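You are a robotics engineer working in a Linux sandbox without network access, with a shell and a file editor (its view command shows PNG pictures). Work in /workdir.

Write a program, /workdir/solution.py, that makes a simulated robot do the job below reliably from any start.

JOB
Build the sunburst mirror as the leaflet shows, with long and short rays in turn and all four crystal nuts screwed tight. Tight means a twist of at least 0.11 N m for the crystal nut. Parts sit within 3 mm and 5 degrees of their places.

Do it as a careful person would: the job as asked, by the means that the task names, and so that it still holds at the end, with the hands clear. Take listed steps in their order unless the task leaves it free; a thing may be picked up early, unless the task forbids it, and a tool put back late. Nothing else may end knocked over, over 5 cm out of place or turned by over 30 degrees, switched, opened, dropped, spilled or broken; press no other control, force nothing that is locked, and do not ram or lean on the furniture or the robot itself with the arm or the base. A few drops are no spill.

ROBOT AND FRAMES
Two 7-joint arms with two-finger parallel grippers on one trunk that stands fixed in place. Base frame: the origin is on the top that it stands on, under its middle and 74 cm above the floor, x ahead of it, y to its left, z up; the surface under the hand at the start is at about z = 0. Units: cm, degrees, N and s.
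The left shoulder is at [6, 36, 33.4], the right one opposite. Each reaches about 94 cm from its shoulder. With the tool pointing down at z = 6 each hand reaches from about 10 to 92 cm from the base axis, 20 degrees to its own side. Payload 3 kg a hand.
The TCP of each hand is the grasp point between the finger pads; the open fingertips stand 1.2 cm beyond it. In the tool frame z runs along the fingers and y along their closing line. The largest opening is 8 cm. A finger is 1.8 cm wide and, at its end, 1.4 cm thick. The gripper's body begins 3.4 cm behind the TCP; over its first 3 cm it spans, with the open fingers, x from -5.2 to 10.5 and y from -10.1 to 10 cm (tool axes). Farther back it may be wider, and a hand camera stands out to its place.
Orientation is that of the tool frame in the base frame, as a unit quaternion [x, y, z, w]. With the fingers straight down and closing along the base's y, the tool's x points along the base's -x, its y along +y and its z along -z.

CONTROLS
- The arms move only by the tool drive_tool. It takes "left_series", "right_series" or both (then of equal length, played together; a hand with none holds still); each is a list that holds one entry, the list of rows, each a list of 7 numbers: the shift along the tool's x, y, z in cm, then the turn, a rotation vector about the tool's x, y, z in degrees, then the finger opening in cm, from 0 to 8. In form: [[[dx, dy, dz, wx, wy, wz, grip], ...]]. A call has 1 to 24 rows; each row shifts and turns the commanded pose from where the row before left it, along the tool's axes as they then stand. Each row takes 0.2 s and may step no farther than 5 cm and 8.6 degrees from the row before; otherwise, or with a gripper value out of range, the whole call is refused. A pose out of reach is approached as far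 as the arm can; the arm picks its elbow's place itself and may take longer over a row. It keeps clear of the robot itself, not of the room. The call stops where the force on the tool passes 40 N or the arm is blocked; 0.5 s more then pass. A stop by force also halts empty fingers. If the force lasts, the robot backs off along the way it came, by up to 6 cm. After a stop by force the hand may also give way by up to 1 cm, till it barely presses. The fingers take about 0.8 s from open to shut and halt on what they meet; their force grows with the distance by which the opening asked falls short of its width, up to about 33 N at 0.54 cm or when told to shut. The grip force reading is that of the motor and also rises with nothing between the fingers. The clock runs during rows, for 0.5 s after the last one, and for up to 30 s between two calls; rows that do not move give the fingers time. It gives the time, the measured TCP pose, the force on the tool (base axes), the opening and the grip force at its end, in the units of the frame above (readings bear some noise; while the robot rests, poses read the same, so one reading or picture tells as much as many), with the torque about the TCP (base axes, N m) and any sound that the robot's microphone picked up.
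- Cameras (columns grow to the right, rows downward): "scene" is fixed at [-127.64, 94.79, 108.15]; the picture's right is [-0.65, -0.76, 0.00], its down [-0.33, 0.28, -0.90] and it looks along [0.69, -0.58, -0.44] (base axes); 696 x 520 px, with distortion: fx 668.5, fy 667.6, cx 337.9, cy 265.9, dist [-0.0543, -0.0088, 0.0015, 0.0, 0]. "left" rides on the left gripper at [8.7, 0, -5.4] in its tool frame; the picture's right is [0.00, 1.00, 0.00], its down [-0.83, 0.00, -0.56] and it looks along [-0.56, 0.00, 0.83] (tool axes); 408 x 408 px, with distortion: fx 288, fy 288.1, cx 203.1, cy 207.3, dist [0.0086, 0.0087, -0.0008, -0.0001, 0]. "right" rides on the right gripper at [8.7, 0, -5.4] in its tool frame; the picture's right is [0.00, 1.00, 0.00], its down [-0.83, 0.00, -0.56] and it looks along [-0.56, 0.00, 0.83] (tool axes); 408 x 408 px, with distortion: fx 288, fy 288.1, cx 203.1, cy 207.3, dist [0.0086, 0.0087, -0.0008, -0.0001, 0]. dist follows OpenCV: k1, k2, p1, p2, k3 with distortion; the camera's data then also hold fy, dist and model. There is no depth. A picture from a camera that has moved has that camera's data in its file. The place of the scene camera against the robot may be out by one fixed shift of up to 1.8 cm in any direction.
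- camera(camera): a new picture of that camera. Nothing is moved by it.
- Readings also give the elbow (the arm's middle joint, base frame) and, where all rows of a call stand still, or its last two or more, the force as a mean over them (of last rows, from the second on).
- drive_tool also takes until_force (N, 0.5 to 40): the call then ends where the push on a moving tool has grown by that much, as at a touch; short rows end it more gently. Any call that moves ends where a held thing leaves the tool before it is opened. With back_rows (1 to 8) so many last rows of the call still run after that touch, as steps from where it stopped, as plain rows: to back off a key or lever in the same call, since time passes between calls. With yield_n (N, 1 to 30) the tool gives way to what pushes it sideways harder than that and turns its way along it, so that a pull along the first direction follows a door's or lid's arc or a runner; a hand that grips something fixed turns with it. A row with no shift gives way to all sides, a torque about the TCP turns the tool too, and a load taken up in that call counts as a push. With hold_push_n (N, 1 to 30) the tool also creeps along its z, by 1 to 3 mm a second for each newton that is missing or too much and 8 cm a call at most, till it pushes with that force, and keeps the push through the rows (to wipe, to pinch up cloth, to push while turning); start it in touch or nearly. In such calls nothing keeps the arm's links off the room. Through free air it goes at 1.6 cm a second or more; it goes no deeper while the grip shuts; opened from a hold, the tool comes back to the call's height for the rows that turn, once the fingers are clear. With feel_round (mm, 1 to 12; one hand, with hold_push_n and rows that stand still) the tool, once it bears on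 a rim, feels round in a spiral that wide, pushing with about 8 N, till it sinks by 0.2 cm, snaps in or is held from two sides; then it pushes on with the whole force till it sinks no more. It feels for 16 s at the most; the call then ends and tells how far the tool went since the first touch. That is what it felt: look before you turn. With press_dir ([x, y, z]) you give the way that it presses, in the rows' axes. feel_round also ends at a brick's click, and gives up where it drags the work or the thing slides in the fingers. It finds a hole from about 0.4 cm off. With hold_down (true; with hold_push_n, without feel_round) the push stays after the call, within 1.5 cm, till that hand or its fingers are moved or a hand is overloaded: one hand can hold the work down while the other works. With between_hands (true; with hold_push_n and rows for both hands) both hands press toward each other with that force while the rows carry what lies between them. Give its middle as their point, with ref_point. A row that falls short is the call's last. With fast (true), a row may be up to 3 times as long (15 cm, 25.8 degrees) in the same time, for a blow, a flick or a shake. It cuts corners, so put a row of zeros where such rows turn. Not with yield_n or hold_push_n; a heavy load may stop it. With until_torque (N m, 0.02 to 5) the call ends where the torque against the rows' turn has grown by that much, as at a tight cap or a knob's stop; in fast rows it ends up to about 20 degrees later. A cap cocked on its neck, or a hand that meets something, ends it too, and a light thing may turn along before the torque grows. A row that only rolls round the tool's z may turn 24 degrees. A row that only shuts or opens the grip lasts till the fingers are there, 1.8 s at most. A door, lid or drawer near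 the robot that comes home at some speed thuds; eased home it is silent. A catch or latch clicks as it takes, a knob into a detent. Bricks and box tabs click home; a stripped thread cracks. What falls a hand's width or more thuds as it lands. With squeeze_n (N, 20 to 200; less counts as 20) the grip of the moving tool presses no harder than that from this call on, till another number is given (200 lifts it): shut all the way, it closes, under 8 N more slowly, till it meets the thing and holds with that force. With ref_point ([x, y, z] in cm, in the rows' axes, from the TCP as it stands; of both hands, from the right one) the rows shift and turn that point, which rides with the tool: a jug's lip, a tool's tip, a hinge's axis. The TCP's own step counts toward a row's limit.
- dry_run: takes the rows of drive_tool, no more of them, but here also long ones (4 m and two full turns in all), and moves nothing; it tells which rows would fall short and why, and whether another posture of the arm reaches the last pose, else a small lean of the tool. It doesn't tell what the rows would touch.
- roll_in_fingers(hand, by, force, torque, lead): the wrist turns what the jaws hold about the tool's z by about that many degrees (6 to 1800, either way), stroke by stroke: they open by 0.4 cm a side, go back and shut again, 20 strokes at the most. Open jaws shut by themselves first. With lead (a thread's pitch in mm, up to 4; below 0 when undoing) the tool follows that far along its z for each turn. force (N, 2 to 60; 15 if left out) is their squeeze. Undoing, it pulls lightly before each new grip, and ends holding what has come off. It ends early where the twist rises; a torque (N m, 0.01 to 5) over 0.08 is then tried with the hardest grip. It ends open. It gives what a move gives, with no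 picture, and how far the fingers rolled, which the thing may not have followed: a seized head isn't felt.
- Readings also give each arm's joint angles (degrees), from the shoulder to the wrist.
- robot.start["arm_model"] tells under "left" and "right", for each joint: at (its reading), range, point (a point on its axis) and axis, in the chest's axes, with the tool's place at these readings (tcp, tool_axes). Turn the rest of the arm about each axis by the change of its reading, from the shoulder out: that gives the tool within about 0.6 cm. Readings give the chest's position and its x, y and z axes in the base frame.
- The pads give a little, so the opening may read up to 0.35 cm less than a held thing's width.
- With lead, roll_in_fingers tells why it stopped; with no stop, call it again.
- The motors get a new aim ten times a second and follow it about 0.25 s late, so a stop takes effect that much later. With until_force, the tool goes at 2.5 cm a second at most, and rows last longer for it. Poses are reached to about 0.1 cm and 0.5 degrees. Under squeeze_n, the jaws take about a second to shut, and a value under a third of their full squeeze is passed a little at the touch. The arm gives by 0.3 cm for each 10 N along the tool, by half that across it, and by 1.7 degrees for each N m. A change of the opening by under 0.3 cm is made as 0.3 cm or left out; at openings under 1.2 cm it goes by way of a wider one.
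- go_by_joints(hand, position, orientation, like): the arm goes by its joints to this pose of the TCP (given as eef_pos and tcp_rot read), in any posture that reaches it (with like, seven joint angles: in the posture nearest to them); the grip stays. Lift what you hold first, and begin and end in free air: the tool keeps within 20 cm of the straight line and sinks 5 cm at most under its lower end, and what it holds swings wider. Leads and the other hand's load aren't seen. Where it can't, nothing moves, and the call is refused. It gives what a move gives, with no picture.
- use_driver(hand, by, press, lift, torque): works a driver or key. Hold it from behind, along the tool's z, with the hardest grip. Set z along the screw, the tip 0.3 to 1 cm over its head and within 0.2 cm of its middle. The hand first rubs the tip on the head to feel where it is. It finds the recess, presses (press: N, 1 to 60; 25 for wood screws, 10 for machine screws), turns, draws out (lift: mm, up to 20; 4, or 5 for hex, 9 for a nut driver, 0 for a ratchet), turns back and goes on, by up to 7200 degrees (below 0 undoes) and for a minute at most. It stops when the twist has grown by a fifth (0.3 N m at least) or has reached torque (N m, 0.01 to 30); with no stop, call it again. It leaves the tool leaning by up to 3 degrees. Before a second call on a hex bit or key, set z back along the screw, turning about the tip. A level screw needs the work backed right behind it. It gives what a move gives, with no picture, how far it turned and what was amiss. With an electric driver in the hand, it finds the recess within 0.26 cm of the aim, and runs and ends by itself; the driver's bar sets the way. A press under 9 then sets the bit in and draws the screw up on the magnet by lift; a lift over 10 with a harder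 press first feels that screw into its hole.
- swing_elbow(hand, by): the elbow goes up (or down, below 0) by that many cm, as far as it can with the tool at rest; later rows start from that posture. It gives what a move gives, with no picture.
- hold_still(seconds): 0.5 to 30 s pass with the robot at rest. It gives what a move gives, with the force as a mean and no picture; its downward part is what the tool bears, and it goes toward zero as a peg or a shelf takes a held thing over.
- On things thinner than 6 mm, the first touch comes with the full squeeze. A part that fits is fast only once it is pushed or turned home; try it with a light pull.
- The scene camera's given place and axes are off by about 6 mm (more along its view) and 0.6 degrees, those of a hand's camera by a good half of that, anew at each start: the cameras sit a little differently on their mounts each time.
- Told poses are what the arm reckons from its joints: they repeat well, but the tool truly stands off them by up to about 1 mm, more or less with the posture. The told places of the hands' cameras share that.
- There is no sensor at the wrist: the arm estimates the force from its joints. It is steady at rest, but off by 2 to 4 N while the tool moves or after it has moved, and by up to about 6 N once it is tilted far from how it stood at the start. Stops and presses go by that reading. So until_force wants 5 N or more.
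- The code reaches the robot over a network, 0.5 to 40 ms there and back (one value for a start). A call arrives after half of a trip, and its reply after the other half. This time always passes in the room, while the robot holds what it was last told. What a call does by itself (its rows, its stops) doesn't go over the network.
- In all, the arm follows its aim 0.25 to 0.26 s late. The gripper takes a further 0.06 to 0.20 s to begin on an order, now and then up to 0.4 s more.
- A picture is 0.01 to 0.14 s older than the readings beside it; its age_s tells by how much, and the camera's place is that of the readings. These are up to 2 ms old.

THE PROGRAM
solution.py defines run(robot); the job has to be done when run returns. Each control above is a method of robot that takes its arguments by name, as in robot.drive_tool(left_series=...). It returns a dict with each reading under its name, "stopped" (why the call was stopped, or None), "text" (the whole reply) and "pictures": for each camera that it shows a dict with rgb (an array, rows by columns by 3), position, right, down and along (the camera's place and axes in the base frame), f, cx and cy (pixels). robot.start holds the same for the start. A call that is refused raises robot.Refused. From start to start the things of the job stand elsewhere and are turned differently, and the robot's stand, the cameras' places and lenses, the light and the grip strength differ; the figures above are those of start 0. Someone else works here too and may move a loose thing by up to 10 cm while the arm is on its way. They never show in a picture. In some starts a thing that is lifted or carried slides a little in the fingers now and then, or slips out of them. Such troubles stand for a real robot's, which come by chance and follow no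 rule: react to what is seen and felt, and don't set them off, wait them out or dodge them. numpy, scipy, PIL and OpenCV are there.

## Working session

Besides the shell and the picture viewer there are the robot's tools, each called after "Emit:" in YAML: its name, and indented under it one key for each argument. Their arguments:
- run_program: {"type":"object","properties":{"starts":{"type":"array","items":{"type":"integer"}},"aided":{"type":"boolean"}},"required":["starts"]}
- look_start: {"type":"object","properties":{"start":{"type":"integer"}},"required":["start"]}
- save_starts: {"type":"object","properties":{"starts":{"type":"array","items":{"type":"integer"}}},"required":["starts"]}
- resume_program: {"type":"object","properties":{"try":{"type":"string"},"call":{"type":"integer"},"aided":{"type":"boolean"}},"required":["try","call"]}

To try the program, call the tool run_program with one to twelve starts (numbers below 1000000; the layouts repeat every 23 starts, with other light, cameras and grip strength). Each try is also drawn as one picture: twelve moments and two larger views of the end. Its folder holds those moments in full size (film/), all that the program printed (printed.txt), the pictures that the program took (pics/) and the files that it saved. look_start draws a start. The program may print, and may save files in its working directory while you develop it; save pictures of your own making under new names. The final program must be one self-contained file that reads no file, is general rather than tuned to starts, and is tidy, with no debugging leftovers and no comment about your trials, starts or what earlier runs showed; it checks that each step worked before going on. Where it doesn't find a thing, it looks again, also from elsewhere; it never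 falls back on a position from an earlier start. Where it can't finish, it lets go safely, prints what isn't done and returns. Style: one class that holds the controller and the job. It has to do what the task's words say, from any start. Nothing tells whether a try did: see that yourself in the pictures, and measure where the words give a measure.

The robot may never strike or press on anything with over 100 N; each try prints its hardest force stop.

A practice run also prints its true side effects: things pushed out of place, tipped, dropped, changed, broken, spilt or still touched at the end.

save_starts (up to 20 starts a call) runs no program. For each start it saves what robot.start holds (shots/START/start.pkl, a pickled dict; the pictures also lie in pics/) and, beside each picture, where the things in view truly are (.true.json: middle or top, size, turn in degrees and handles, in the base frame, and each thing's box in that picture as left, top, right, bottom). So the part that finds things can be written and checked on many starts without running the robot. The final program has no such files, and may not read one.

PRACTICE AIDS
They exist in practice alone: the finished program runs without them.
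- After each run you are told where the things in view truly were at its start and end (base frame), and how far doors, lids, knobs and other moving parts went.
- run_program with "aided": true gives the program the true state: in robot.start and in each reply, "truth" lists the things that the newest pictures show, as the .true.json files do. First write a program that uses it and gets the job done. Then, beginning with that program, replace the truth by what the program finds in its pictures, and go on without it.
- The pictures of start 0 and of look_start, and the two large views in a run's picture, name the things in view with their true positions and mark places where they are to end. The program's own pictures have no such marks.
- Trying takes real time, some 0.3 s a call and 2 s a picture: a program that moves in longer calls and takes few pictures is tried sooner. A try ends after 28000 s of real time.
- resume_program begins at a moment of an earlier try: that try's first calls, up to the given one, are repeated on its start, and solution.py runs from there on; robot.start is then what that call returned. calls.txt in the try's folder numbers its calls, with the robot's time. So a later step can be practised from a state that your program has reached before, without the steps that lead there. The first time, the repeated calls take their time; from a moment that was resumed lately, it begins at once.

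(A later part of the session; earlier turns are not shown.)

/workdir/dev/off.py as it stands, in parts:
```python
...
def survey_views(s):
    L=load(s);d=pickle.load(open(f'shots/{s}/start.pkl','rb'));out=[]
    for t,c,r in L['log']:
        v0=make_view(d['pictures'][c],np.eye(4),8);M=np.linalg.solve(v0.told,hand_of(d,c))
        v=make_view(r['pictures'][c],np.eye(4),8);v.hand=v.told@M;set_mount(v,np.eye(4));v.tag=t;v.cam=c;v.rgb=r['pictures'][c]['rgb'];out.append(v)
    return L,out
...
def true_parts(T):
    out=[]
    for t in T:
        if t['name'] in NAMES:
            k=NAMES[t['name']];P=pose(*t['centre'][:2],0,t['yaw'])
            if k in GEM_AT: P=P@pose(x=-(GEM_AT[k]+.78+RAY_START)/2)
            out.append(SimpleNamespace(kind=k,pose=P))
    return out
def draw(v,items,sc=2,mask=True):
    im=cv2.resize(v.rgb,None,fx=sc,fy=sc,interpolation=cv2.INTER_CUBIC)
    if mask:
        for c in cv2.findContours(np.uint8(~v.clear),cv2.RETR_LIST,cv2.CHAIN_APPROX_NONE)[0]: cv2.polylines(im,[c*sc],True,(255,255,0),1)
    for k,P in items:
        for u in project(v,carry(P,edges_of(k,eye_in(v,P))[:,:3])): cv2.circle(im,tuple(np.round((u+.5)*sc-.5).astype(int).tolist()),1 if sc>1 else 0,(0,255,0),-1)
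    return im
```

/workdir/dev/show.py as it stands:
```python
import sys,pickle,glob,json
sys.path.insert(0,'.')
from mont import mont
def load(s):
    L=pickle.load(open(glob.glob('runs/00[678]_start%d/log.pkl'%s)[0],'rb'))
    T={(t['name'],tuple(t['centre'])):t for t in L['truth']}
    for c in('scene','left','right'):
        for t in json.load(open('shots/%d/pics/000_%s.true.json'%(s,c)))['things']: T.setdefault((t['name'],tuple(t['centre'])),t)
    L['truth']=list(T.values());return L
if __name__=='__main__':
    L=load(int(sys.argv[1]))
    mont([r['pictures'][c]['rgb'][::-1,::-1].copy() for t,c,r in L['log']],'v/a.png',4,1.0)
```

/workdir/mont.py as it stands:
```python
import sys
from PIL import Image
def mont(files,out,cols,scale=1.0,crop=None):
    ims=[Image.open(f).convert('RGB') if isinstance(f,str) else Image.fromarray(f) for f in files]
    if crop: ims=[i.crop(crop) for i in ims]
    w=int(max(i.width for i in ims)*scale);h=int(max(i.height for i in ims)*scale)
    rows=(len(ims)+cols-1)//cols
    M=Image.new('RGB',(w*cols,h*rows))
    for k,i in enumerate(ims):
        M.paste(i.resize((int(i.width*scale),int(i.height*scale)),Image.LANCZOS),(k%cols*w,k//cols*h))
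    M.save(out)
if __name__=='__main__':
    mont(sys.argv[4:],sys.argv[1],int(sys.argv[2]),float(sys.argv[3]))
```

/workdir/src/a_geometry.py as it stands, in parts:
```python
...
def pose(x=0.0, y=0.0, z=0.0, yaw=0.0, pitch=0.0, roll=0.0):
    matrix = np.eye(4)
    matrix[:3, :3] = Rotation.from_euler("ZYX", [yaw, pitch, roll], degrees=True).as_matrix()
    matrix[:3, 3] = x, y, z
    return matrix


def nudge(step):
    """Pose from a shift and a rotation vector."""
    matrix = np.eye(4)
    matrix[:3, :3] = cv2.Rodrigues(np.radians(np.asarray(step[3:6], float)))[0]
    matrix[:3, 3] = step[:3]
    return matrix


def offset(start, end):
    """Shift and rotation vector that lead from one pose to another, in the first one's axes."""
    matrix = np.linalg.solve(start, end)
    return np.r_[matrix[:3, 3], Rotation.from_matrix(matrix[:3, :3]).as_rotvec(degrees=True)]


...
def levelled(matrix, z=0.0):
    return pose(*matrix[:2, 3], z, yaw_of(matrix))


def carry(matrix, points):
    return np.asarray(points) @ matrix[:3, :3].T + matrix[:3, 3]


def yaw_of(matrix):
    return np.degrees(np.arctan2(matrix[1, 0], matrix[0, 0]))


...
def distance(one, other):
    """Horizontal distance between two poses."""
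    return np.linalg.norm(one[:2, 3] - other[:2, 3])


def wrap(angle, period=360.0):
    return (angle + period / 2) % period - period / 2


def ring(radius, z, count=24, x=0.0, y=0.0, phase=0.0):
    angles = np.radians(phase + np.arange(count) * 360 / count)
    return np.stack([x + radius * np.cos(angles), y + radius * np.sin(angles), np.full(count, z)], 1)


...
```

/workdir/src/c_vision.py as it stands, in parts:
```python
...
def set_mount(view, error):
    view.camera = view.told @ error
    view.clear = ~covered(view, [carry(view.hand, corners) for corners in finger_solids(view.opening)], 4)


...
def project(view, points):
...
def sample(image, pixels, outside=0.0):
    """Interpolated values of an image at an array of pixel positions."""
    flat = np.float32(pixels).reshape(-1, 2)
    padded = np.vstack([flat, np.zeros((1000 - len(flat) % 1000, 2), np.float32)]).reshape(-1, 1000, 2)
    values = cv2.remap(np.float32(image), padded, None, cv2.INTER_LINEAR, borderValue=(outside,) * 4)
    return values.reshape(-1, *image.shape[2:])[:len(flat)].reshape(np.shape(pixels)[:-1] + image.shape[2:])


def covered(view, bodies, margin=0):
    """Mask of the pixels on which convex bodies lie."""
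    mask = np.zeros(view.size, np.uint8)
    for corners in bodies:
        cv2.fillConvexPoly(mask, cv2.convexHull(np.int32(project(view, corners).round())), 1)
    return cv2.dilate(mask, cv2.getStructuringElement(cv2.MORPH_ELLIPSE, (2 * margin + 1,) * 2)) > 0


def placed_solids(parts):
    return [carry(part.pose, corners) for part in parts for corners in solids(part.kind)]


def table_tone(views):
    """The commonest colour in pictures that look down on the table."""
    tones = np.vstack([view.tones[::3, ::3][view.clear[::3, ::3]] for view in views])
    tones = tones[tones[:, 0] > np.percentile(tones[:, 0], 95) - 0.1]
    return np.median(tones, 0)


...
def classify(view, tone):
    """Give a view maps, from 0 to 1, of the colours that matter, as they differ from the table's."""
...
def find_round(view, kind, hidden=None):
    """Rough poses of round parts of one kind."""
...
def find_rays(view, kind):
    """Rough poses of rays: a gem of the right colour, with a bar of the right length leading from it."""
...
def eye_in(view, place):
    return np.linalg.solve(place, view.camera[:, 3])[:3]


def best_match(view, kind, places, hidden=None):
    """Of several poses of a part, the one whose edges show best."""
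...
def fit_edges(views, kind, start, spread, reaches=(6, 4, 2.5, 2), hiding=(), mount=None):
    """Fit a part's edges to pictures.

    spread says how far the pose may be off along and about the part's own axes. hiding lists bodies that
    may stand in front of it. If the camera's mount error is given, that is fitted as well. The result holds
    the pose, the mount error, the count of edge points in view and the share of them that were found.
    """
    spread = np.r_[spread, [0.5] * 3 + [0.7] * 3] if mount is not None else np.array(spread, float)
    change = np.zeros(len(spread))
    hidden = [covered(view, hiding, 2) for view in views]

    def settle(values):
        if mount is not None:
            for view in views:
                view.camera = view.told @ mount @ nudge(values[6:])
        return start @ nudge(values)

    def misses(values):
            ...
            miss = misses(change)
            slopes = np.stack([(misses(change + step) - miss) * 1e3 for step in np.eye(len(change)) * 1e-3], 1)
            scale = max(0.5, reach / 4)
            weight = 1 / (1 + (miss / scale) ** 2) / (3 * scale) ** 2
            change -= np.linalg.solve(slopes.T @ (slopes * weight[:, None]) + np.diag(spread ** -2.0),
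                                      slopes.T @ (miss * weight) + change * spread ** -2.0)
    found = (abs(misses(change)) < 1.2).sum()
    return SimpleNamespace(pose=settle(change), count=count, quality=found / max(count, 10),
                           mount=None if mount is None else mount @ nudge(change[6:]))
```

View /workdir/v/a.png

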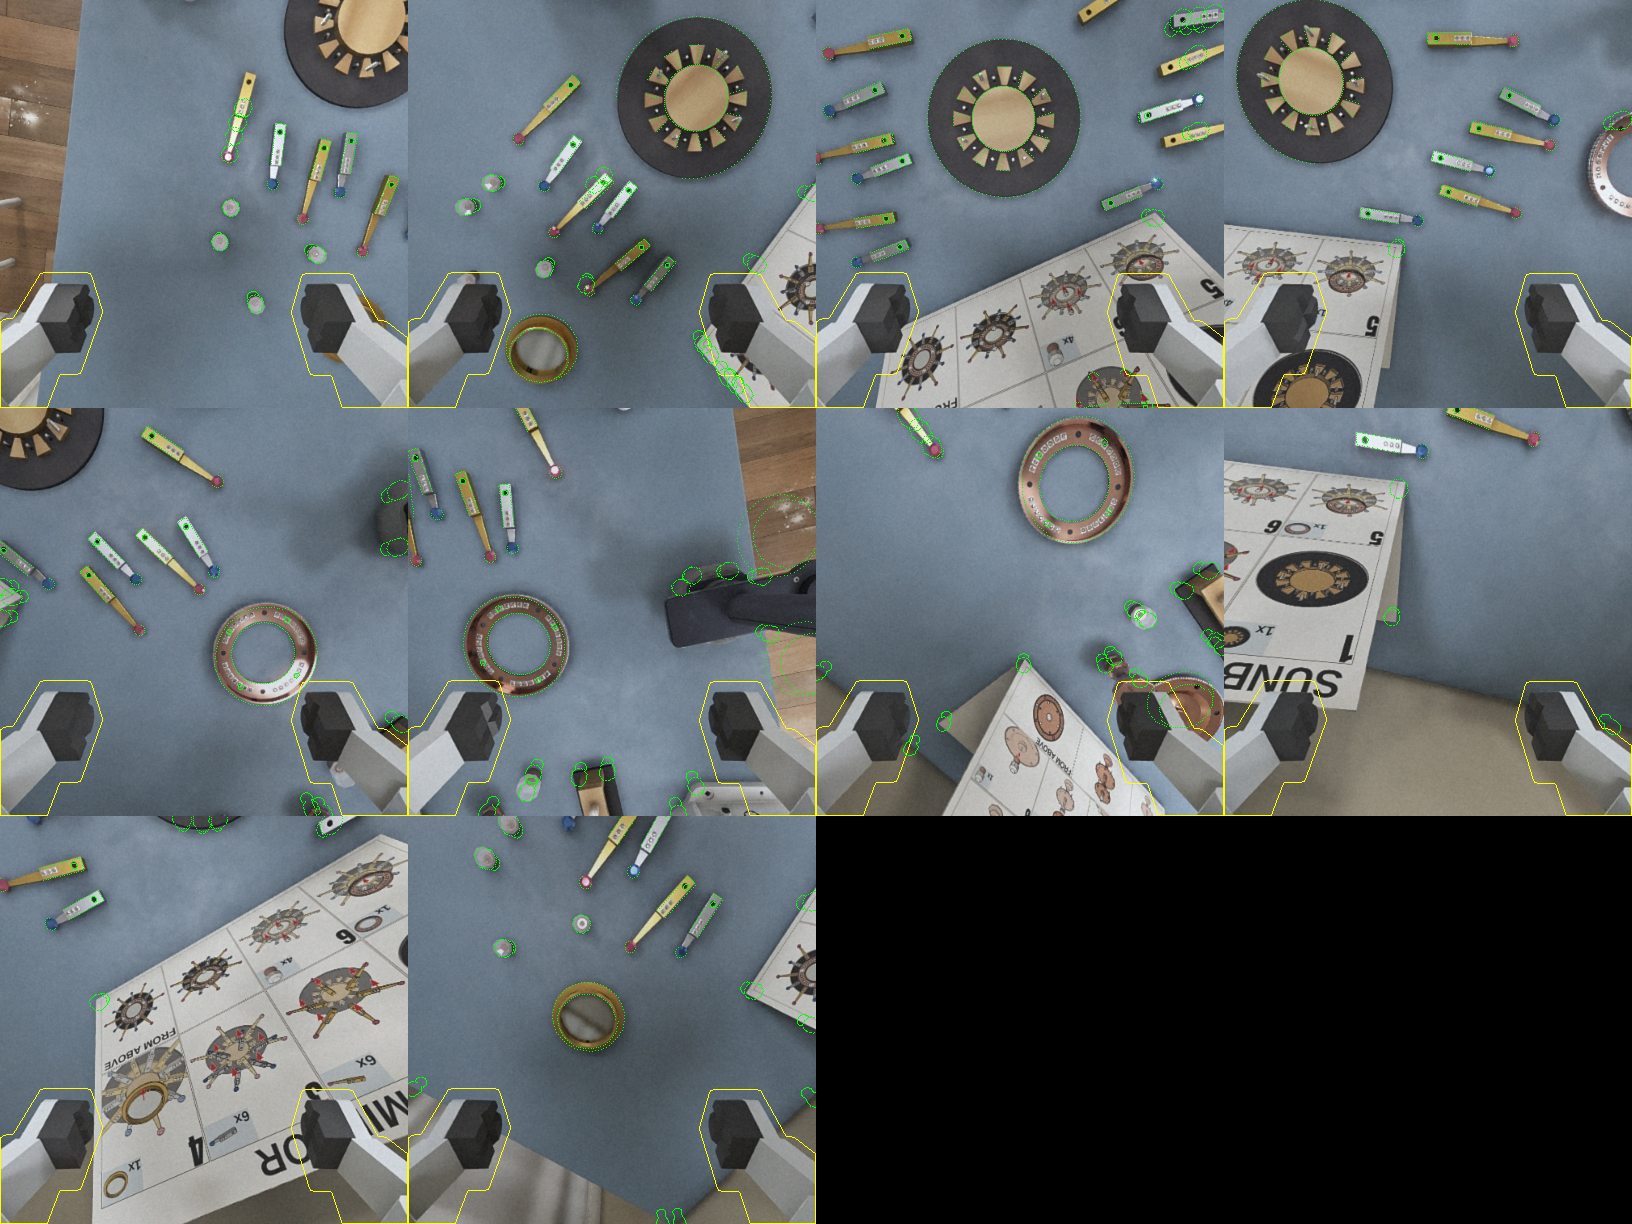

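```bash
cd /workdir && cat > dev/t3.py <<'E'
exec(open('dev/off.py').read())
L,V=survey_views(4);M,DP=pickle.load(open('v/cal4.pkl','rb'))
ims=[]
for v in V[-4:]:
    set_mount(v,M);ims.append(draw(v,[('disc',DP)],1))
mont(ims,'v/a.png',4,1)
print([ (t['centre'],t['yaw']) for t in L['truth'] if t['name']=='backing disc'])
E
python dev/t3.py; cat runs/006_start4/printed.txt | tail -3; tail -12 runs/006_start4/calls.txt
```

```text
[([23.9, -34.9, 1.7], -86.0)]
right to [ 25.97 -38.03  12.49] err [-0.    0.05 -0.08] [0.  0.  0.2] F [-0.4, -1.1, 0.2] w 8.0 0.0 q [-38.8, -20.0, 23.2, 173.8, 32.6, 56.5, 12.1] stop None t 35.4
right to [ 25.57 -31.54  12.49] err [-0.01 -0.04  0.05] [ 0.3  0.4 -0.3] F [-0.1, -0.4, 0.0] w 8.0 0.1 q [-29.2, -45.5, 78.5, 173.6, 33.5, 57.5, -59.8] stop None t 39.4
right to [ 27.31 -34.69   8.75] err [ 0.08  0.01 -0.03] [-0.3 -0.4  0. ] F [-1.6, 1.0, 0.9] w 8.0 0.0 q [-69.1, -35.0, 88.7, 167.1, 46.3, 58.3, -33.7] stop None t 41.7
24 25.4 s camera
25 27.9 s go_by_joints
26 27.9 s camera
27 31.1 s go_by_joints
28 32.7 s drive_tool
29 32.7 s camera
30 35.4 s drive_tool
31 35.4 s camera
32 39.4 s drive_tool
33 39.4 s camera
34 41.7 s drive_tool
35 41.7 s camera
```

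View /workdir/v/a.png

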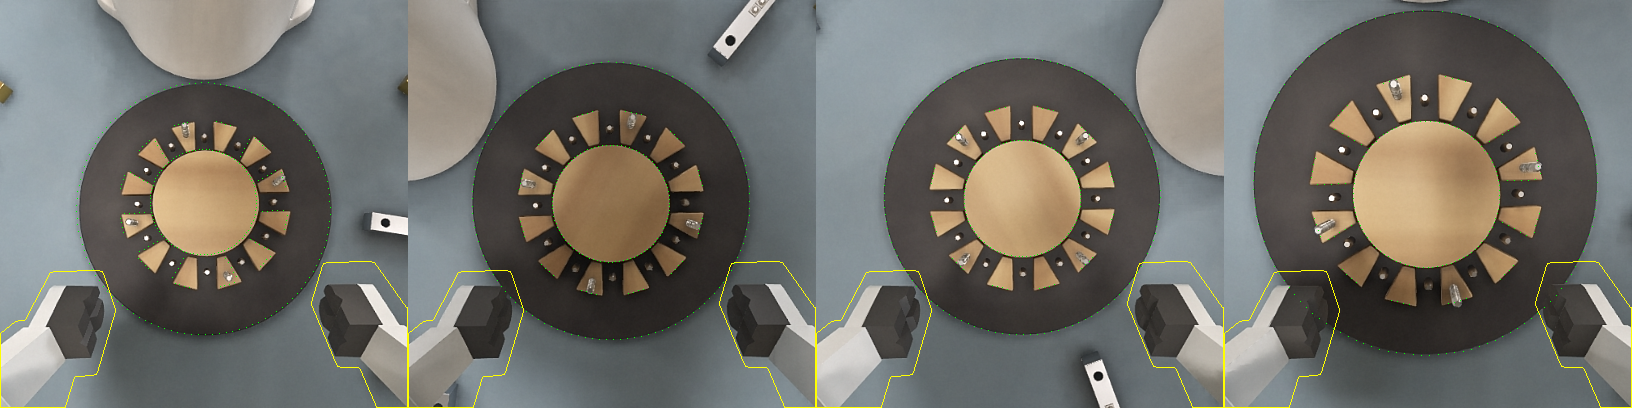

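```bash
cd /workdir && python - <<'E'
s=open('src/c_vision.py').read()
s=s.replace('''    change = np.zeros(len(spread))
''','''    change = np.zeros(6) if mount is None else np.r_[np.zeros(6), offset(np.eye(4), mount)]
''').replace("view.told @ mount @ nudge(values[6:])","view.told @ nudge(values[6:])").replace("else mount @ nudge(change[6:]))","else nudge(change[6:]))")
s+='''
ON_TABLE = (1.0, 1.0, 0.01, 0.01, 0.01, 8.0)
TURN_PERIOD = {"disc": 30, "bezel": 90, "nut": 45}


def fit_rough(view, kind, place, hiding=()):
    """Sharpen the rough pose of a part that lies on the table."""
    if kind in TURN_PERIOD:
        reach = 0.35 * view.focal[0] / np.linalg.norm(eye_in(view, place))
        place = fit_edges([view], kind, place, (1, 1, 0.01, 0.01, 0.01, 0.01), (reach + 1, 3), hiding).pose
        turns = [place @ pose(yaw=angle) for angle in np.arange(0, TURN_PERIOD[kind], 5 if kind == "nut" else 2)]
        place = best_match(view, kind, turns, covered(view, hiding, 2))
    return fit_edges([view], kind, place, ON_TABLE, (4, 3, 2), hiding)


def calibrate(views, place, mount):
    """Fit the camera's mount error and the disc's pose to pictures of the bare disc, taking in one at a time."""
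    for count in range(1, len(views) + 1):
        fit = fit_edges(views[:count], "disc", levelled(place), ON_TABLE, (10, 7, 5, 3, 2, 2), mount=mount)
        place, mount = fit.pose, fit.mount
    return fit


def presence(view, part, others=()):
    """How well a part's shape stands out from the table: 1 at best; None where the view can't tell."""
    bodies = placed_solids([part])
    pixels = project(view, np.vstack(bodies))
    scale = view.focal[0] / np.linalg.norm(eye_in(view, part.pose))
    inside = covered(view, bodies)
    around = covered(view, bodies, round(0.8 * scale) + 1) & ~covered(view, bodies, round(0.2 * scale) + 1)
    if part.kind == "bezel":
        hole = covered(view, [carry(part.pose, ring(BEZEL_INNER - 0.2, 0.3))])
        inside &= ~hole
        around |= hole & covered(view, [carry(part.pose, ring(WALL_INNER - 0.2, WALL_TOP))])
    visible = view.clear & ~covered(view, placed_solids(others), 2)
    framed = ((pixels > 2) & (pixels < np.array(view.size)[::-1] - 2)).all(1).mean()
    if framed < 0.75 or (inside & visible).sum() < 0.7 * inside.sum() or (around & visible).sum() < 20:
        return None
    return view.maps["solid"][inside & visible].mean() - view.maps["solid"][around & visible].mean()


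def find_parts(views, kind, others=()):
    """Parts of one kind that lie on the table and agree with all the views, best first."""
    sightings = []
    hiding = placed_solids(others)
    for view in views:
        rough = find_rays(view, kind) if kind in GEM_AT else find_round(view, kind, covered(view, hiding, 1))
        for place in rough:
            if (presence(view, SimpleNamespace(kind=kind, pose=place), others) or 0) > 0.4:
                fit = fit_rough(view, kind, place, hiding)
                part = SimpleNamespace(kind=kind, pose=levelled(fit.pose), quality=fit.quality)
                part.score = presence(view, part, others) or 0
                sightings.append(part)
    found = []
    for part in sorted(sightings, key=lambda part: -part.quality - part.score):
        if part.quality > 0.5 and all(distance(part.pose, other.pose) > 1.4 for other in found):
            scores = [score for score in (presence(view, part, others) for view in views) if score is not None]
            part.score = np.mean(scores) if scores else 0
            if part.score > 0.45:
                found.append(part)
    return sorted(found, key=lambda part: -part.quality - part.score)

'''
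open('src/c_vision.py','w').write(s)
E
cat > dev/t2.py <<'E'
exec(open('dev/off.py').read())
from multiprocessing import Pool
def one(s):
    L,V=survey_views(s);TP=true_parts(L['truth']);t0=time.time();D=[p for p in TP if p.kind=='disc'][0]
    W=[v for v in V if v.cam==L['hand'] and v.tag!='cal'];tone=table_tone(W[:1])
    for v in W: classify(v,tone)
    S=[(v,p) for v in W for p in find_round(v,'disc')[:1]];S=[(v,p) for v,p in S if (presence(v,SimpleNamespace(kind='disc',pose=p)) or 0)>.5]
    f=fit_rough(S[0][0],'disc',S[0][1]);f=calibrate([v for v,p in S],f.pose,np.eye(4))
    f2=calibrate([v for v,p in S]+V[-3:],f.pose,f.mount)
    msg='%d n%d q%.2f dm%s e%.2f '%(s,len(S),f.quality,offset(f2.mount,f.mount),distance(f.pose,D.pose))
    for v in W: set_mount(v,f.mount)
    W=W[1:];P=[]
    for k in('disc','long ray','short ray','mirror','bezel','nut'):
        F=find_parts(W,k,P);n=KIT.get(k,1);P+=F[:n]
        miss=[t for t in TP if t.kind==k and not any(distance(t.pose,f.pose)<.5 for f in F[:n])]
        msg+='| %s %s'%(k[:2],'MISS ' if miss or len(F)<n else '')+'%.2f/%.2f'%(min([f.quality for f in F[:n]],default=0),min([f.score for f in F[:n]],default=0))+''.join(' x%.2f/%.2f'%(f.quality,f.score) for f in F[n:n+1])
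    pickle.dump((f.mount,P),open('v/parts%d.pkl'%s,'wb'))
    return msg+' t%.0f'%(time.time()-t0)
with Pool(2) as p:
    for m in p.imap(one,list(map(int,sys.argv[1:]))): print(m)
E
OMP_NUM_THREADS=1 OPENBLAS_NUM_THREADS=1 python dev/t2.py $(seq 0 22)
```

```text
0 n4 q1.00 dm[-0.14 -0.07 -0.    0.04 -0.15  0.36] e0.27 | di 1.00/0.96| lo 1.00/0.91| sh 0.99/0.81| mi 0.93/0.96| be 0.88/0.95| nu 0.96/0.84 x0.59/0.51 t11
1 n4 q0.99 dm[ 0.1  -0.04  0.01 -0.05  0.15 -0.28] e0.08 | di 1.00/0.97| lo 1.00/0.94| sh 0.99/0.86| mi 0.94/0.96| be 0.86/0.93| nu 0.91/0.88 x0.65/0.50 t11
2 n3 q0.99 dm[-0.07  0.11  0.04  0.04 -0.01  0.16] e0.07 | di 0.99/0.98| lo 0.99/0.90| sh 1.00/0.77| mi 0.97/0.95| be 0.84/0.93| nu 0.85/0.81 x0.69/0.46 t11
3 n4 q0.99 dm[ 0.13  0.02 -0.   -0.05  0.02 -0.23] e0.15 | di 1.00/0.97| lo 0.99/0.96| sh 0.94/0.78| mi 0.94/0.94| be 0.93/0.97| nu 0.96/0.83 t11
4 n3 q1.00 dm[ 0.28  0.05  0.12  0.08  0.34 -0.28] e0.23 | di 1.00/0.98| lo 1.00/0.88| sh 0.98/0.62| mi MISS 0.96/0.97| be 0.83/0.92| nu 1.00/0.71 x0.74/0.51 t11
5 n4 q0.99 dm[-0.12 -0.05 -0.06 -0.19 -0.18  0.34] e0.18 | di 1.00/0.97| lo 0.97/0.88| sh 1.00/0.80| mi 0.95/0.91| be MISS 0.83/0.96| nu 0.93/0.85 x0.81/0.52 t11
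6 n3 q1.00 dm[ 0.05 -0.01  0.03  0.02 -0.02 -0.13] e0.05 | di 1.00/0.98| lo 0.96/0.83| sh 1.00/0.64| mi 0.96/0.92| be 0.83/0.90| nu 0.95/0.73 x0.51/0.58 t10
7 n4 q1.00 dm[ 0.04  0.04  0.02  0.05  0.01 -0.08] e0.09 | di 1.00/0.97| lo 1.00/0.94| sh 1.00/0.68| mi 0.97/0.96| be 0.84/0.93| nu 0.96/0.81 x0.66/0.53 t11
8 n4 q1.00 dm[-0.1   0.06  0.02  0.1  -0.13  0.3 ] e0.17 | di 1.00/0.97| lo 1.00/0.91| sh 1.00/0.75| mi 0.95/0.96| be 0.91/0.87| nu 0.92/0.77 x0.67/0.53 t11
9 n3 q1.00 dm[-0.    0.13  0.05  0.12  0.04 -0.04] e0.10 | di 1.00/0.96| lo 1.00/0.96| sh 0.94/0.83| mi 0.92/0.96| be 0.84/0.94| nu 0.98/0.85 x0.64/0.54 t10
10 n4 q0.99 dm[-0.06  0.14  0.03  0.2  -0.1   0.19] e0.13 | di 1.00/0.96| lo 1.00/0.93| sh 0.99/0.80| mi 0.89/0.93| be 0.82/0.95| nu 0.91/0.81 x0.52/0.54 t10
11 n4 q1.00 dm[ 0.07  0.16  0.05  0.25  0.05 -0.17] e0.09 | di 1.00/0.98| lo 1.00/0.98| sh 1.00/0.73| mi 0.96/0.99| be 0.87/0.94| nu 0.91/0.83 x0.67/0.70 t11
12 n4 q0.99 dm[-0.09  0.05 -0.01  0.06 -0.    0.14] e0.05 | di 1.00/0.95| lo 1.00/0.94| sh 0.96/0.80| mi 0.91/0.89| be 0.82/0.97| nu 0.83/0.86 x0.52/0.59 t11
13 n4 q1.00 dm[-0.05 -0.12 -0.02 -0.15 -0.04  0.1 ] e0.11 | di 1.00/0.96| lo 1.00/0.94| sh 0.97/0.78| mi 0.89/0.94| be 0.81/0.91| nu 0.91/0.85 x0.70/0.56 t11
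14 n3 q1.00 dm[-0.16  0.04  0.01  0.09 -0.09  0.33] e0.12 | di 1.00/0.97| lo 1.00/0.92| sh 0.88/0.70| mi 0.90/0.95| be 0.67/0.86| nu 0.92/0.78 x0.51/0.49 t10
15 n3 q1.00 dm[-0.06 -0.01 -0.01  0.04 -0.12  0.14] e0.08 | di 1.00/0.97| lo 1.00/0.94| sh 0.99/0.73| mi 0.90/0.94| be 0.80/0.92| nu 1.00/0.83 x0.66/0.56 t10
16 n3 q1.00 dm[ 0.    0.01  0.02  0.09 -0.   -0.02] e0.06 | di 1.00/0.97| lo 0.99/0.92| sh 0.99/0.74| mi 0.96/1.00| be 0.87/0.98| nu 0.96/0.91 x0.80/0.50 t10
17 n4 q1.00 dm[ 0.07 -0.03 -0.01 -0.04  0.   -0.11] e0.11 | di 1.00/0.97| lo 1.00/0.94| sh 0.99/0.73| mi 0.91/1.00| be 0.80/0.94| nu 0.91/0.72 x0.65/0.80 t11
18 n4 q1.00 dm[-0.06  0.09  0.    0.04  0.02  0.08] e0.09 | di 1.00/0.97| lo 1.00/0.83| sh 0.99/0.63| mi 0.94/0.98| be 0.85/0.94| nu 0.96/0.81 x0.75/0.55 t11
19 n4 q1.00 dm[ 0.12 -0.03 -0.03 -0.11  0.2  -0.37] e0.19 | di 1.00/0.97| lo 1.00/0.93| sh 0.96/0.82| mi 0.93/0.87| be 0.89/0.91| nu 0.90/0.86 x0.69/0.56 t11
20 n4 q1.00 dm[ 0.09  0.05 -0.01 -0.01  0.08 -0.22] e0.18 | di 1.00/0.98| lo 1.00/0.94| sh 1.00/0.84| mi 0.92/0.91| be 0.89/0.98| nu 0.95/0.83 x0.61/0.54 t11
21 n4 q1.00 dm[-0.02 -0.13 -0.08 -0.24  0.36 -0.34] e0.20 | di 1.00/0.97| lo 1.00/0.94| sh 0.98/0.71| mi 0.95/0.99| be 0.91/0.94| nu 1.00/0.76 x0.76/0.54 t11
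22 n4 q1.00 dm[ 0.29  0.07  0.03  0.1   0.05 -0.5 ] e0.20 | di 1.00/0.97| lo 1.00/0.90| sh 0.91/0.80| mi 0.94/0.96| be 0.79/0.90| nu 0.91/0.82 x0.62/0.59 t10
```

```bash
cd /workdir && cat > src/d_map.py <<'E'

# ---------------------------------------------------------------- the height map

CELL, TALL = 0.25, 99.0
MAP_CORNER, MAP_SHAPE = np.array([-25.0, -130.0]), (460, 1040)


def map_points(z=0.0):
    rows, columns = np.indices(MAP_SHAPE)
    return np.stack([MAP_CORNER[0] + rows * CELL, MAP_CORNER[1] + columns * CELL, np.full(MAP_SHAPE, z)], -1)


def map_cells(points):
    cells = np.clip(np.round((np.asarray(points)[..., :2] - MAP_CORNER) / CELL), 0, np.array(MAP_SHAPE) - 1)
    return cells[..., 0].astype(int), cells[..., 1].astype(int)


def carve_heights(views, parts):
    """Upper bounds on the height of everything but the parts: space is free where the table shows through it."""
    masks = []
    for view in views:
        free = ((view.maps["table"] > 0.3) | covered(view, placed_solids(parts), 6)) & view.clear
        free = cv2.medianBlur(np.uint8(free), 5)
        _, labels, stats, _ = cv2.connectedComponentsWithStats(free)
        masks.append((free > 0) & (stats[labels, cv2.CC_STAT_AREA] > 2500))
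    heights = np.full(MAP_SHAPE, TALL)
    for z in (0, 1, 2, 3, 4, 5, 6, 8, 10, 12, 14, 17, 20):
        unknown = heights == TALL
        points = map_points(z)[unknown]
        free = np.any([sample(mask, project(view, points)) > 0.9 for view, mask in zip(views, masks)], 0)
        heights[unknown] = np.where(free, z, TALL)
    return cv2.morphologyEx(heights, cv2.MORPH_OPEN, np.ones((3, 3), np.uint8))


def find_leaflet(heights):
    """Pose of the middle of a leaflet's foot, a straight edge of its width with bare table around it, or None."""
    taken, half = np.float32(heights > 0), LEAFLET_WIDTH / 2
    span = np.linspace(1 - half, half - 1, 21)
    behind, before = box((0.4, 1.0, 5.0), span, [0]), box((-0.4, -1.0), span, [0])
    beside = box((1.0, 2.0), (-half - 0.8, half + 0.8), [0])
    places = map_points()[::2, ::2][(cv2.morphologyEx(taken, cv2.MORPH_GRADIENT, np.ones((2, 2))) > 0)[::2, ::2]]
    places = places[(places[:, 0] > 30) & (places[:, 0] < 65)]
    places = (places[:, None] + box((-CELL, 0, CELL), [0], [0])).reshape(-1, 1, 3)
    best, leaflet = 0.88, None
    for yaw in np.arange(-30, 30.1, 0.5) if len(places) else ():
        inside, ahead, aside = (taken[map_cells(places + carry(pose(yaw=yaw), points))].mean(1)
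                                for points in (behind, before, beside))
        score = inside - ahead - 0.05 * aside
        if score.max() > best:
            best, leaflet = score.max(), pose(*places[score.argmax(), 0], yaw)
    return leaflet


def lean_leaflet(heights, leaflet):
    """A leaflet leans back, which leaves room above its foot that no view from the front can prove."""
    depth, side, _ = carry(np.linalg.inv(leaflet), map_points()).transpose(2, 0, 1)
    sheet = (depth > -1) & (depth < 14) & (abs(side) < LEAFLET_WIDTH / 2 + 2) & (heights > 0)
    return np.where(sheet, np.maximum(depth * LEAFLET_SLOPE + 0.8, 0), heights)


def with_parts(heights, parts):
    heights = heights.copy()
    for corners in placed_solids(parts):
        rows, columns = map_cells(corners)
        window = heights[rows.min():rows.max() + 1, columns.min():columns.max() + 1]
        mask = cv2.fillConvexPoly(np.zeros(window.shape, np.uint8), cv2.convexHull(
            np.int32(np.stack([columns - columns.min(), rows - rows.min()], 1))), 1) > 0
        window[mask] = np.maximum(window[mask], corners[:, 2].max())
    return heights


def grown(heights, margin):
    size = 2 * round(margin / CELL) + 1
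    return cv2.dilate(heights, cv2.getStructuringElement(cv2.MORPH_ELLIPSE, (size, size)))


def room_around(taken):
    """For each cell of the map, the distance to the nearest one that is taken."""
    return cv2.distanceTransform(np.uint8(~taken), cv2.DIST_L2, 5) * CELL

E
cat > dev/t4.py <<'E'
exec(open('dev/off.py').read())
from multiprocessing import Pool
def show_map(H):
    im=cv2.applyColorMap(np.uint8(np.clip(np.sqrt(H)*45,0,255)),cv2.COLORMAP_TURBO)[...,::-1].copy();im[H==0]=255;im[H>=TALL]=60
    return im[::-1,::-1].copy()
def one(s):
    L,V=survey_views(s);t0=time.time();M,P=pickle.load(open('v/parts%d.pkl'%s,'rb'))
    W=[v for v in V if v.cam==L['hand'] and v.tag!='cal'];tone=table_tone(W[:1])
    for v in W: set_mount(v,M);classify(v,tone)
    H=carve_heights(W,P);t1=time.time();F=find_leaflet(H);msg='%d '%s
    if F is not None:
        H=lean_leaflet(H,F);msg+='%s %.1f'%(F[:2,3],yaw_of(F))
        for t in L['truth']:
            if t['name']=='sunburst leaflet': msg+=' err%s'%offset(pose(*t['centre'][:2],0,t['yaw']+90)@pose(x=-9.65),F)[[0,1,5]]
        g=[]
        for p in P:
            if p.kind in GEM_AT:
                q=carry(np.linalg.solve(F,p.pose),[3,0,0])
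                if q[0]>-9 and abs(q[1])<25: g.append('%s%.1f/%.0f'%(p.kind[0],-q[0],abs(q[1])))
        B=pose(6,36 if L['hand']=='left' else -36);n=[]
        for p in P:
            q=(p.pose@pose(x=3 if p.kind in GEM_AT else 0))[:2,3]-B[:2,3];r=np.linalg.norm(q)
            if r<27 and p.kind!='disc': n.append('%s%.0f/%.0f'%(p.kind[0],r,wrap(yaw_of(p.pose)-np.degrees(np.arctan2(q[1],q[0])))))
        msg+=' gaps '+' '.join(g)+' near '+' '.join(n)
    pickle.dump((H,P,L['hand']),open('v/map%d.pkl'%s,'wb'))
    return msg+' t%.1f %.1f'%(t1-t0,time.time()-t1),show_map(with_parts(H,P))
if __name__=='__main__':
  with Pool(2) as p:
    R=p.map(one,list(map(int,sys.argv[1:])))
  for m,i in R: print(m)
  mont([i for m,i in R if int(m.split()[0]) in(0,1,4,8,12,15,17,20)],'v/a.png',2,.75)
E
export OMP_NUM_THREADS=1 OPENBLAS_NUM_THREADS=1; python dev/t4.py $(seq 0 22)
```

```text
0 [ 49.75 -49.5 ] 9.5 err[-0.17 -0.98  0.5 ] gaps s3.6/20 near l23/-28 l15/72 s26/33 t5.8 0.5
1 [ 46.5 -34.5] -5.5 gaps s2.3/24 s7.4/24 near l23/-22 s23/-51 t4.4 0.4
2 [ 45.75 -43.  ] 5.0 err[-0.02  0.31 -1.  ] gaps s5.7/13 near l20/-28 l26/37 s25/-33 t4.1 0.5
3 [ 49.5 -41. ] -10.5 gaps l8.6/23 s3.9/23 near l26/48 l18/18 s22/33 t6.0 0.4
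4 [ 47.25 -42.5 ] -8.5 gaps l8.9/15 s3.6/15 near l22/-12 l21/-53 s26/40 s27/-14 t4.3 0.4
5 [ 48.25 -47.5 ] 5.5 err[ 0.12 -0.04 -1.5 ] gaps s5.3/2 near l20/5 l25/-56 l17/-1 t3.8 0.3
6 [ 46. -34.] -5.5 err[ 0.19  0.54 -1.5 ] gaps l8.5/20 s4.1/19 near l17/15 l22/-16 t3.8 0.5
7 [ 51.75 -33.  ] 0.0 gaps  near l19/-12 l24/-17 s26/-33 n24/88 t3.8 0.4
8  t4.1 0.3
9 [ 49.25 -31.  ] 11.0 gaps s4.6/19 near l20/21 l26/11 s25/-32 t3.8 0.4
10 [ 49.  -44.5] -10.0 gaps l9.0/20 s3.0/23 near l23/26 l23/36 s17/-4 t3.7 0.4
11 [ 46.25 -32.5 ] 5.0 gaps l8.6/10 s4.1/12 near l16/50 l27/15 l26/63 s24/41 t3.7 0.4
12 [ 48.75 -43.  ] -2.5 err[-0.07 -0.94 -0.5 ] gaps s8.3/21 near l25/21 l14/18 l25/68 s23/47 t4.1 0.5
13 [ 48.75 -41.5 ] -6.0 err[ 0.08 -0.14 -1.  ] gaps s5.8/10 near l19/12 l20/-53 s27/-37 s16/-14 t3.6 0.5
14 [ 48.75 -41.5 ] -8.0 err[ 0.02  0.03 -1.  ] gaps s3.1/21 near l24/4 l25/-1 t3.6 0.4
15 [ 48.75 -26.5 ] -12.0 gaps s3.2/19 near l15/22 l24/1 s26/-17 t4.0 0.5
16 [ 47.75 101.  ] -0.5 gaps  near l12/62 l24/59 s19/71 t3.6 0.7
17 [48.75 23.  ] -5.0 gaps s7.2/14 near l22/74 l12/94 s26/68 s17/66 t3.8 0.7
18 [ 49.5 -28.5] 7.0 gaps s5.3/18 near l25/-57 l26/1 s26/-38 s20/17 t3.8 0.4
19 [ 49.25 -34.5 ] 7.5 err[ 0.14  0.23 -0.5 ] gaps  near l19/-19 l19/-39 l16/-32 l26/-54 t3.7 0.3
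20 [51.25 24.  ] -2.0 gaps s7.1/19 s8.7/18 near l15/5 l22/74 s24/38 t3.5 0.5
21 [46.  33.5] -2.0 gaps s5.7/15 near l16/56 l22/80 s26/84 s12/123 t4.1 0.6
22 [ 50.25 -34.5 ] -6.5 err[ 0.   1.4 -0.5] gaps s5.9/22 near l19/-4 l24/-26 s23/-48 t3.6 0.4
```

View /workdir/v/a.png

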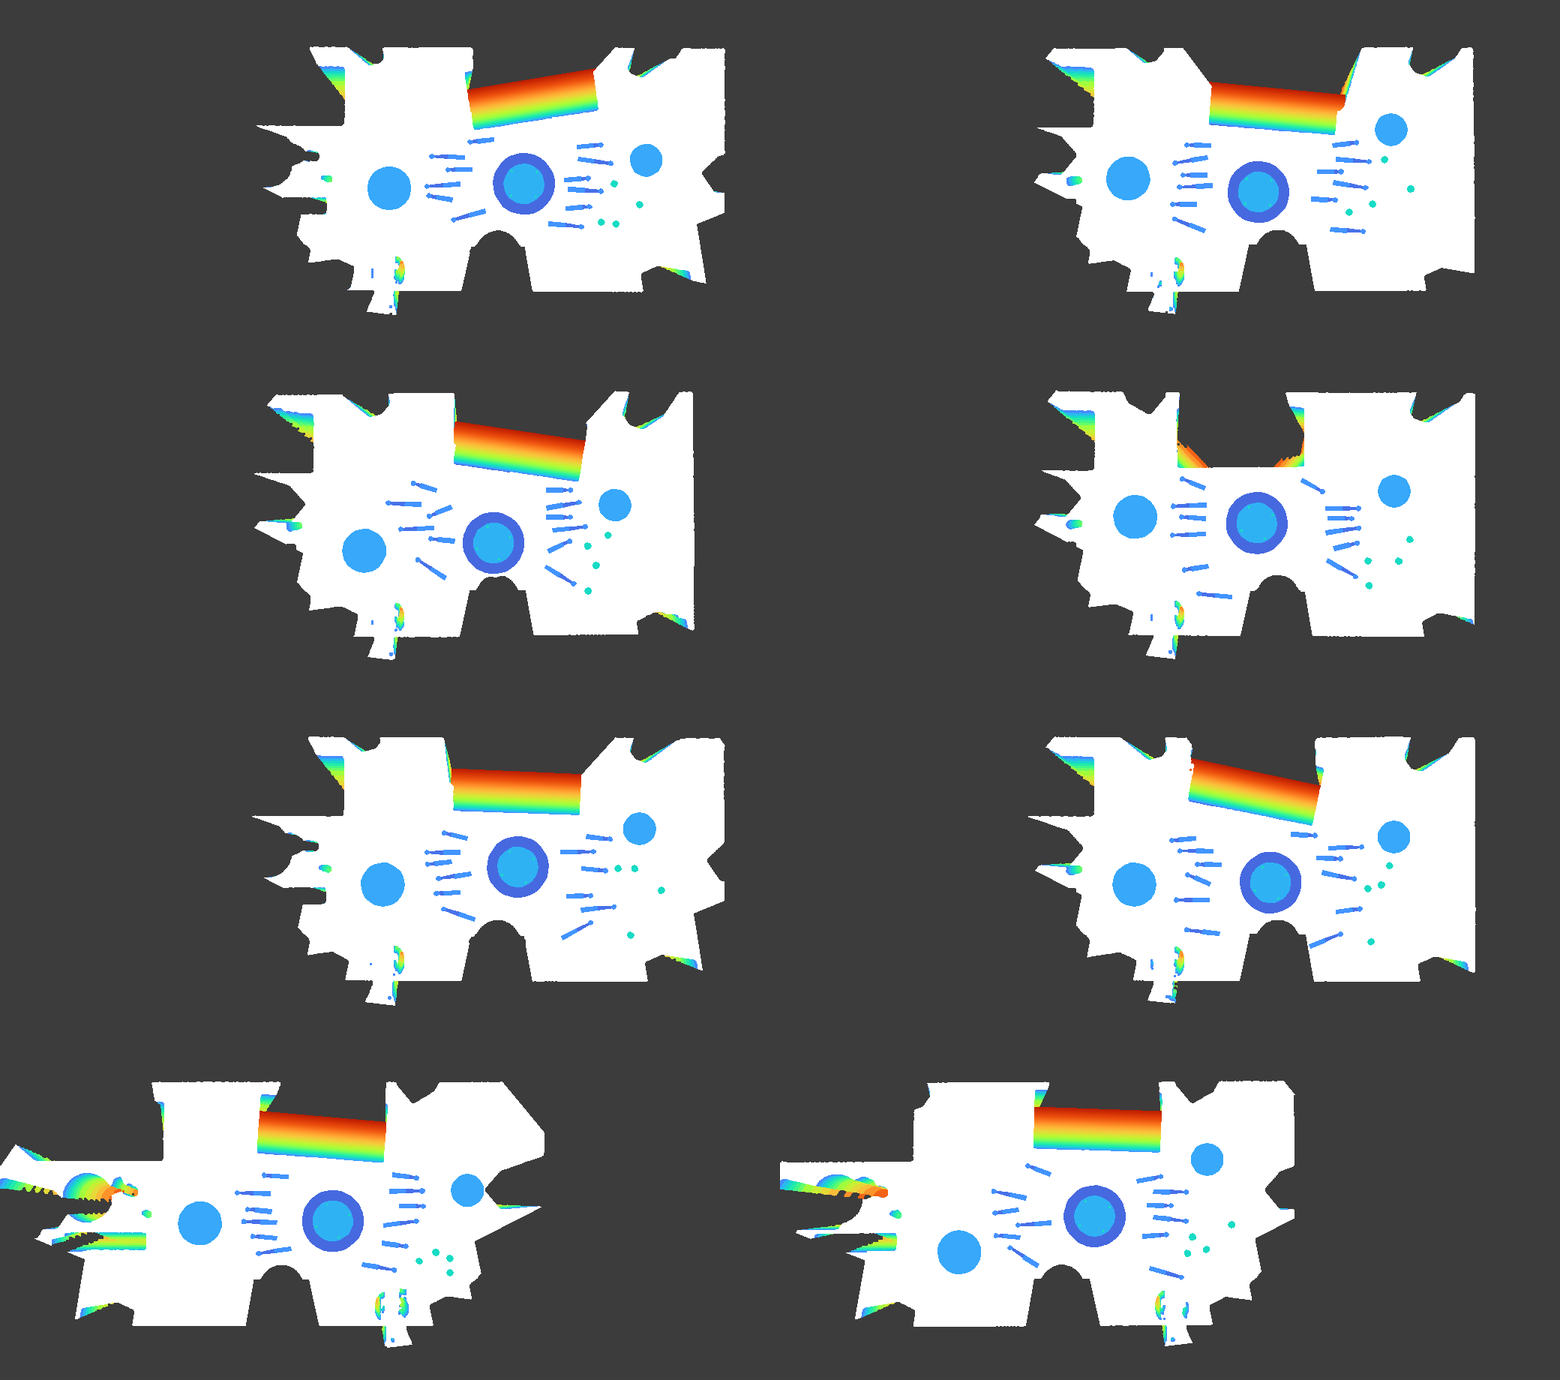

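```bash
cd /workdir && python - <<'E'
import pickle,sys,numpy as np
from mont import mont
B=pickle.load(open('runs/005_start0/log.pkl','rb'))
im=lambda e:e[2]['pictures'][e[1]]['rgb']
print([(e[1],e[2]['pictures'][e[1]]['position']) for e in B[14:]])
mont([im(B[i]) for i in (14,15,6)],'v/a.png',3,1.2)
E
```

```text
[('left', array([31.82, 40.12, 21.46])), ('left', array([31.82, 40.12, 21.47]))]
```

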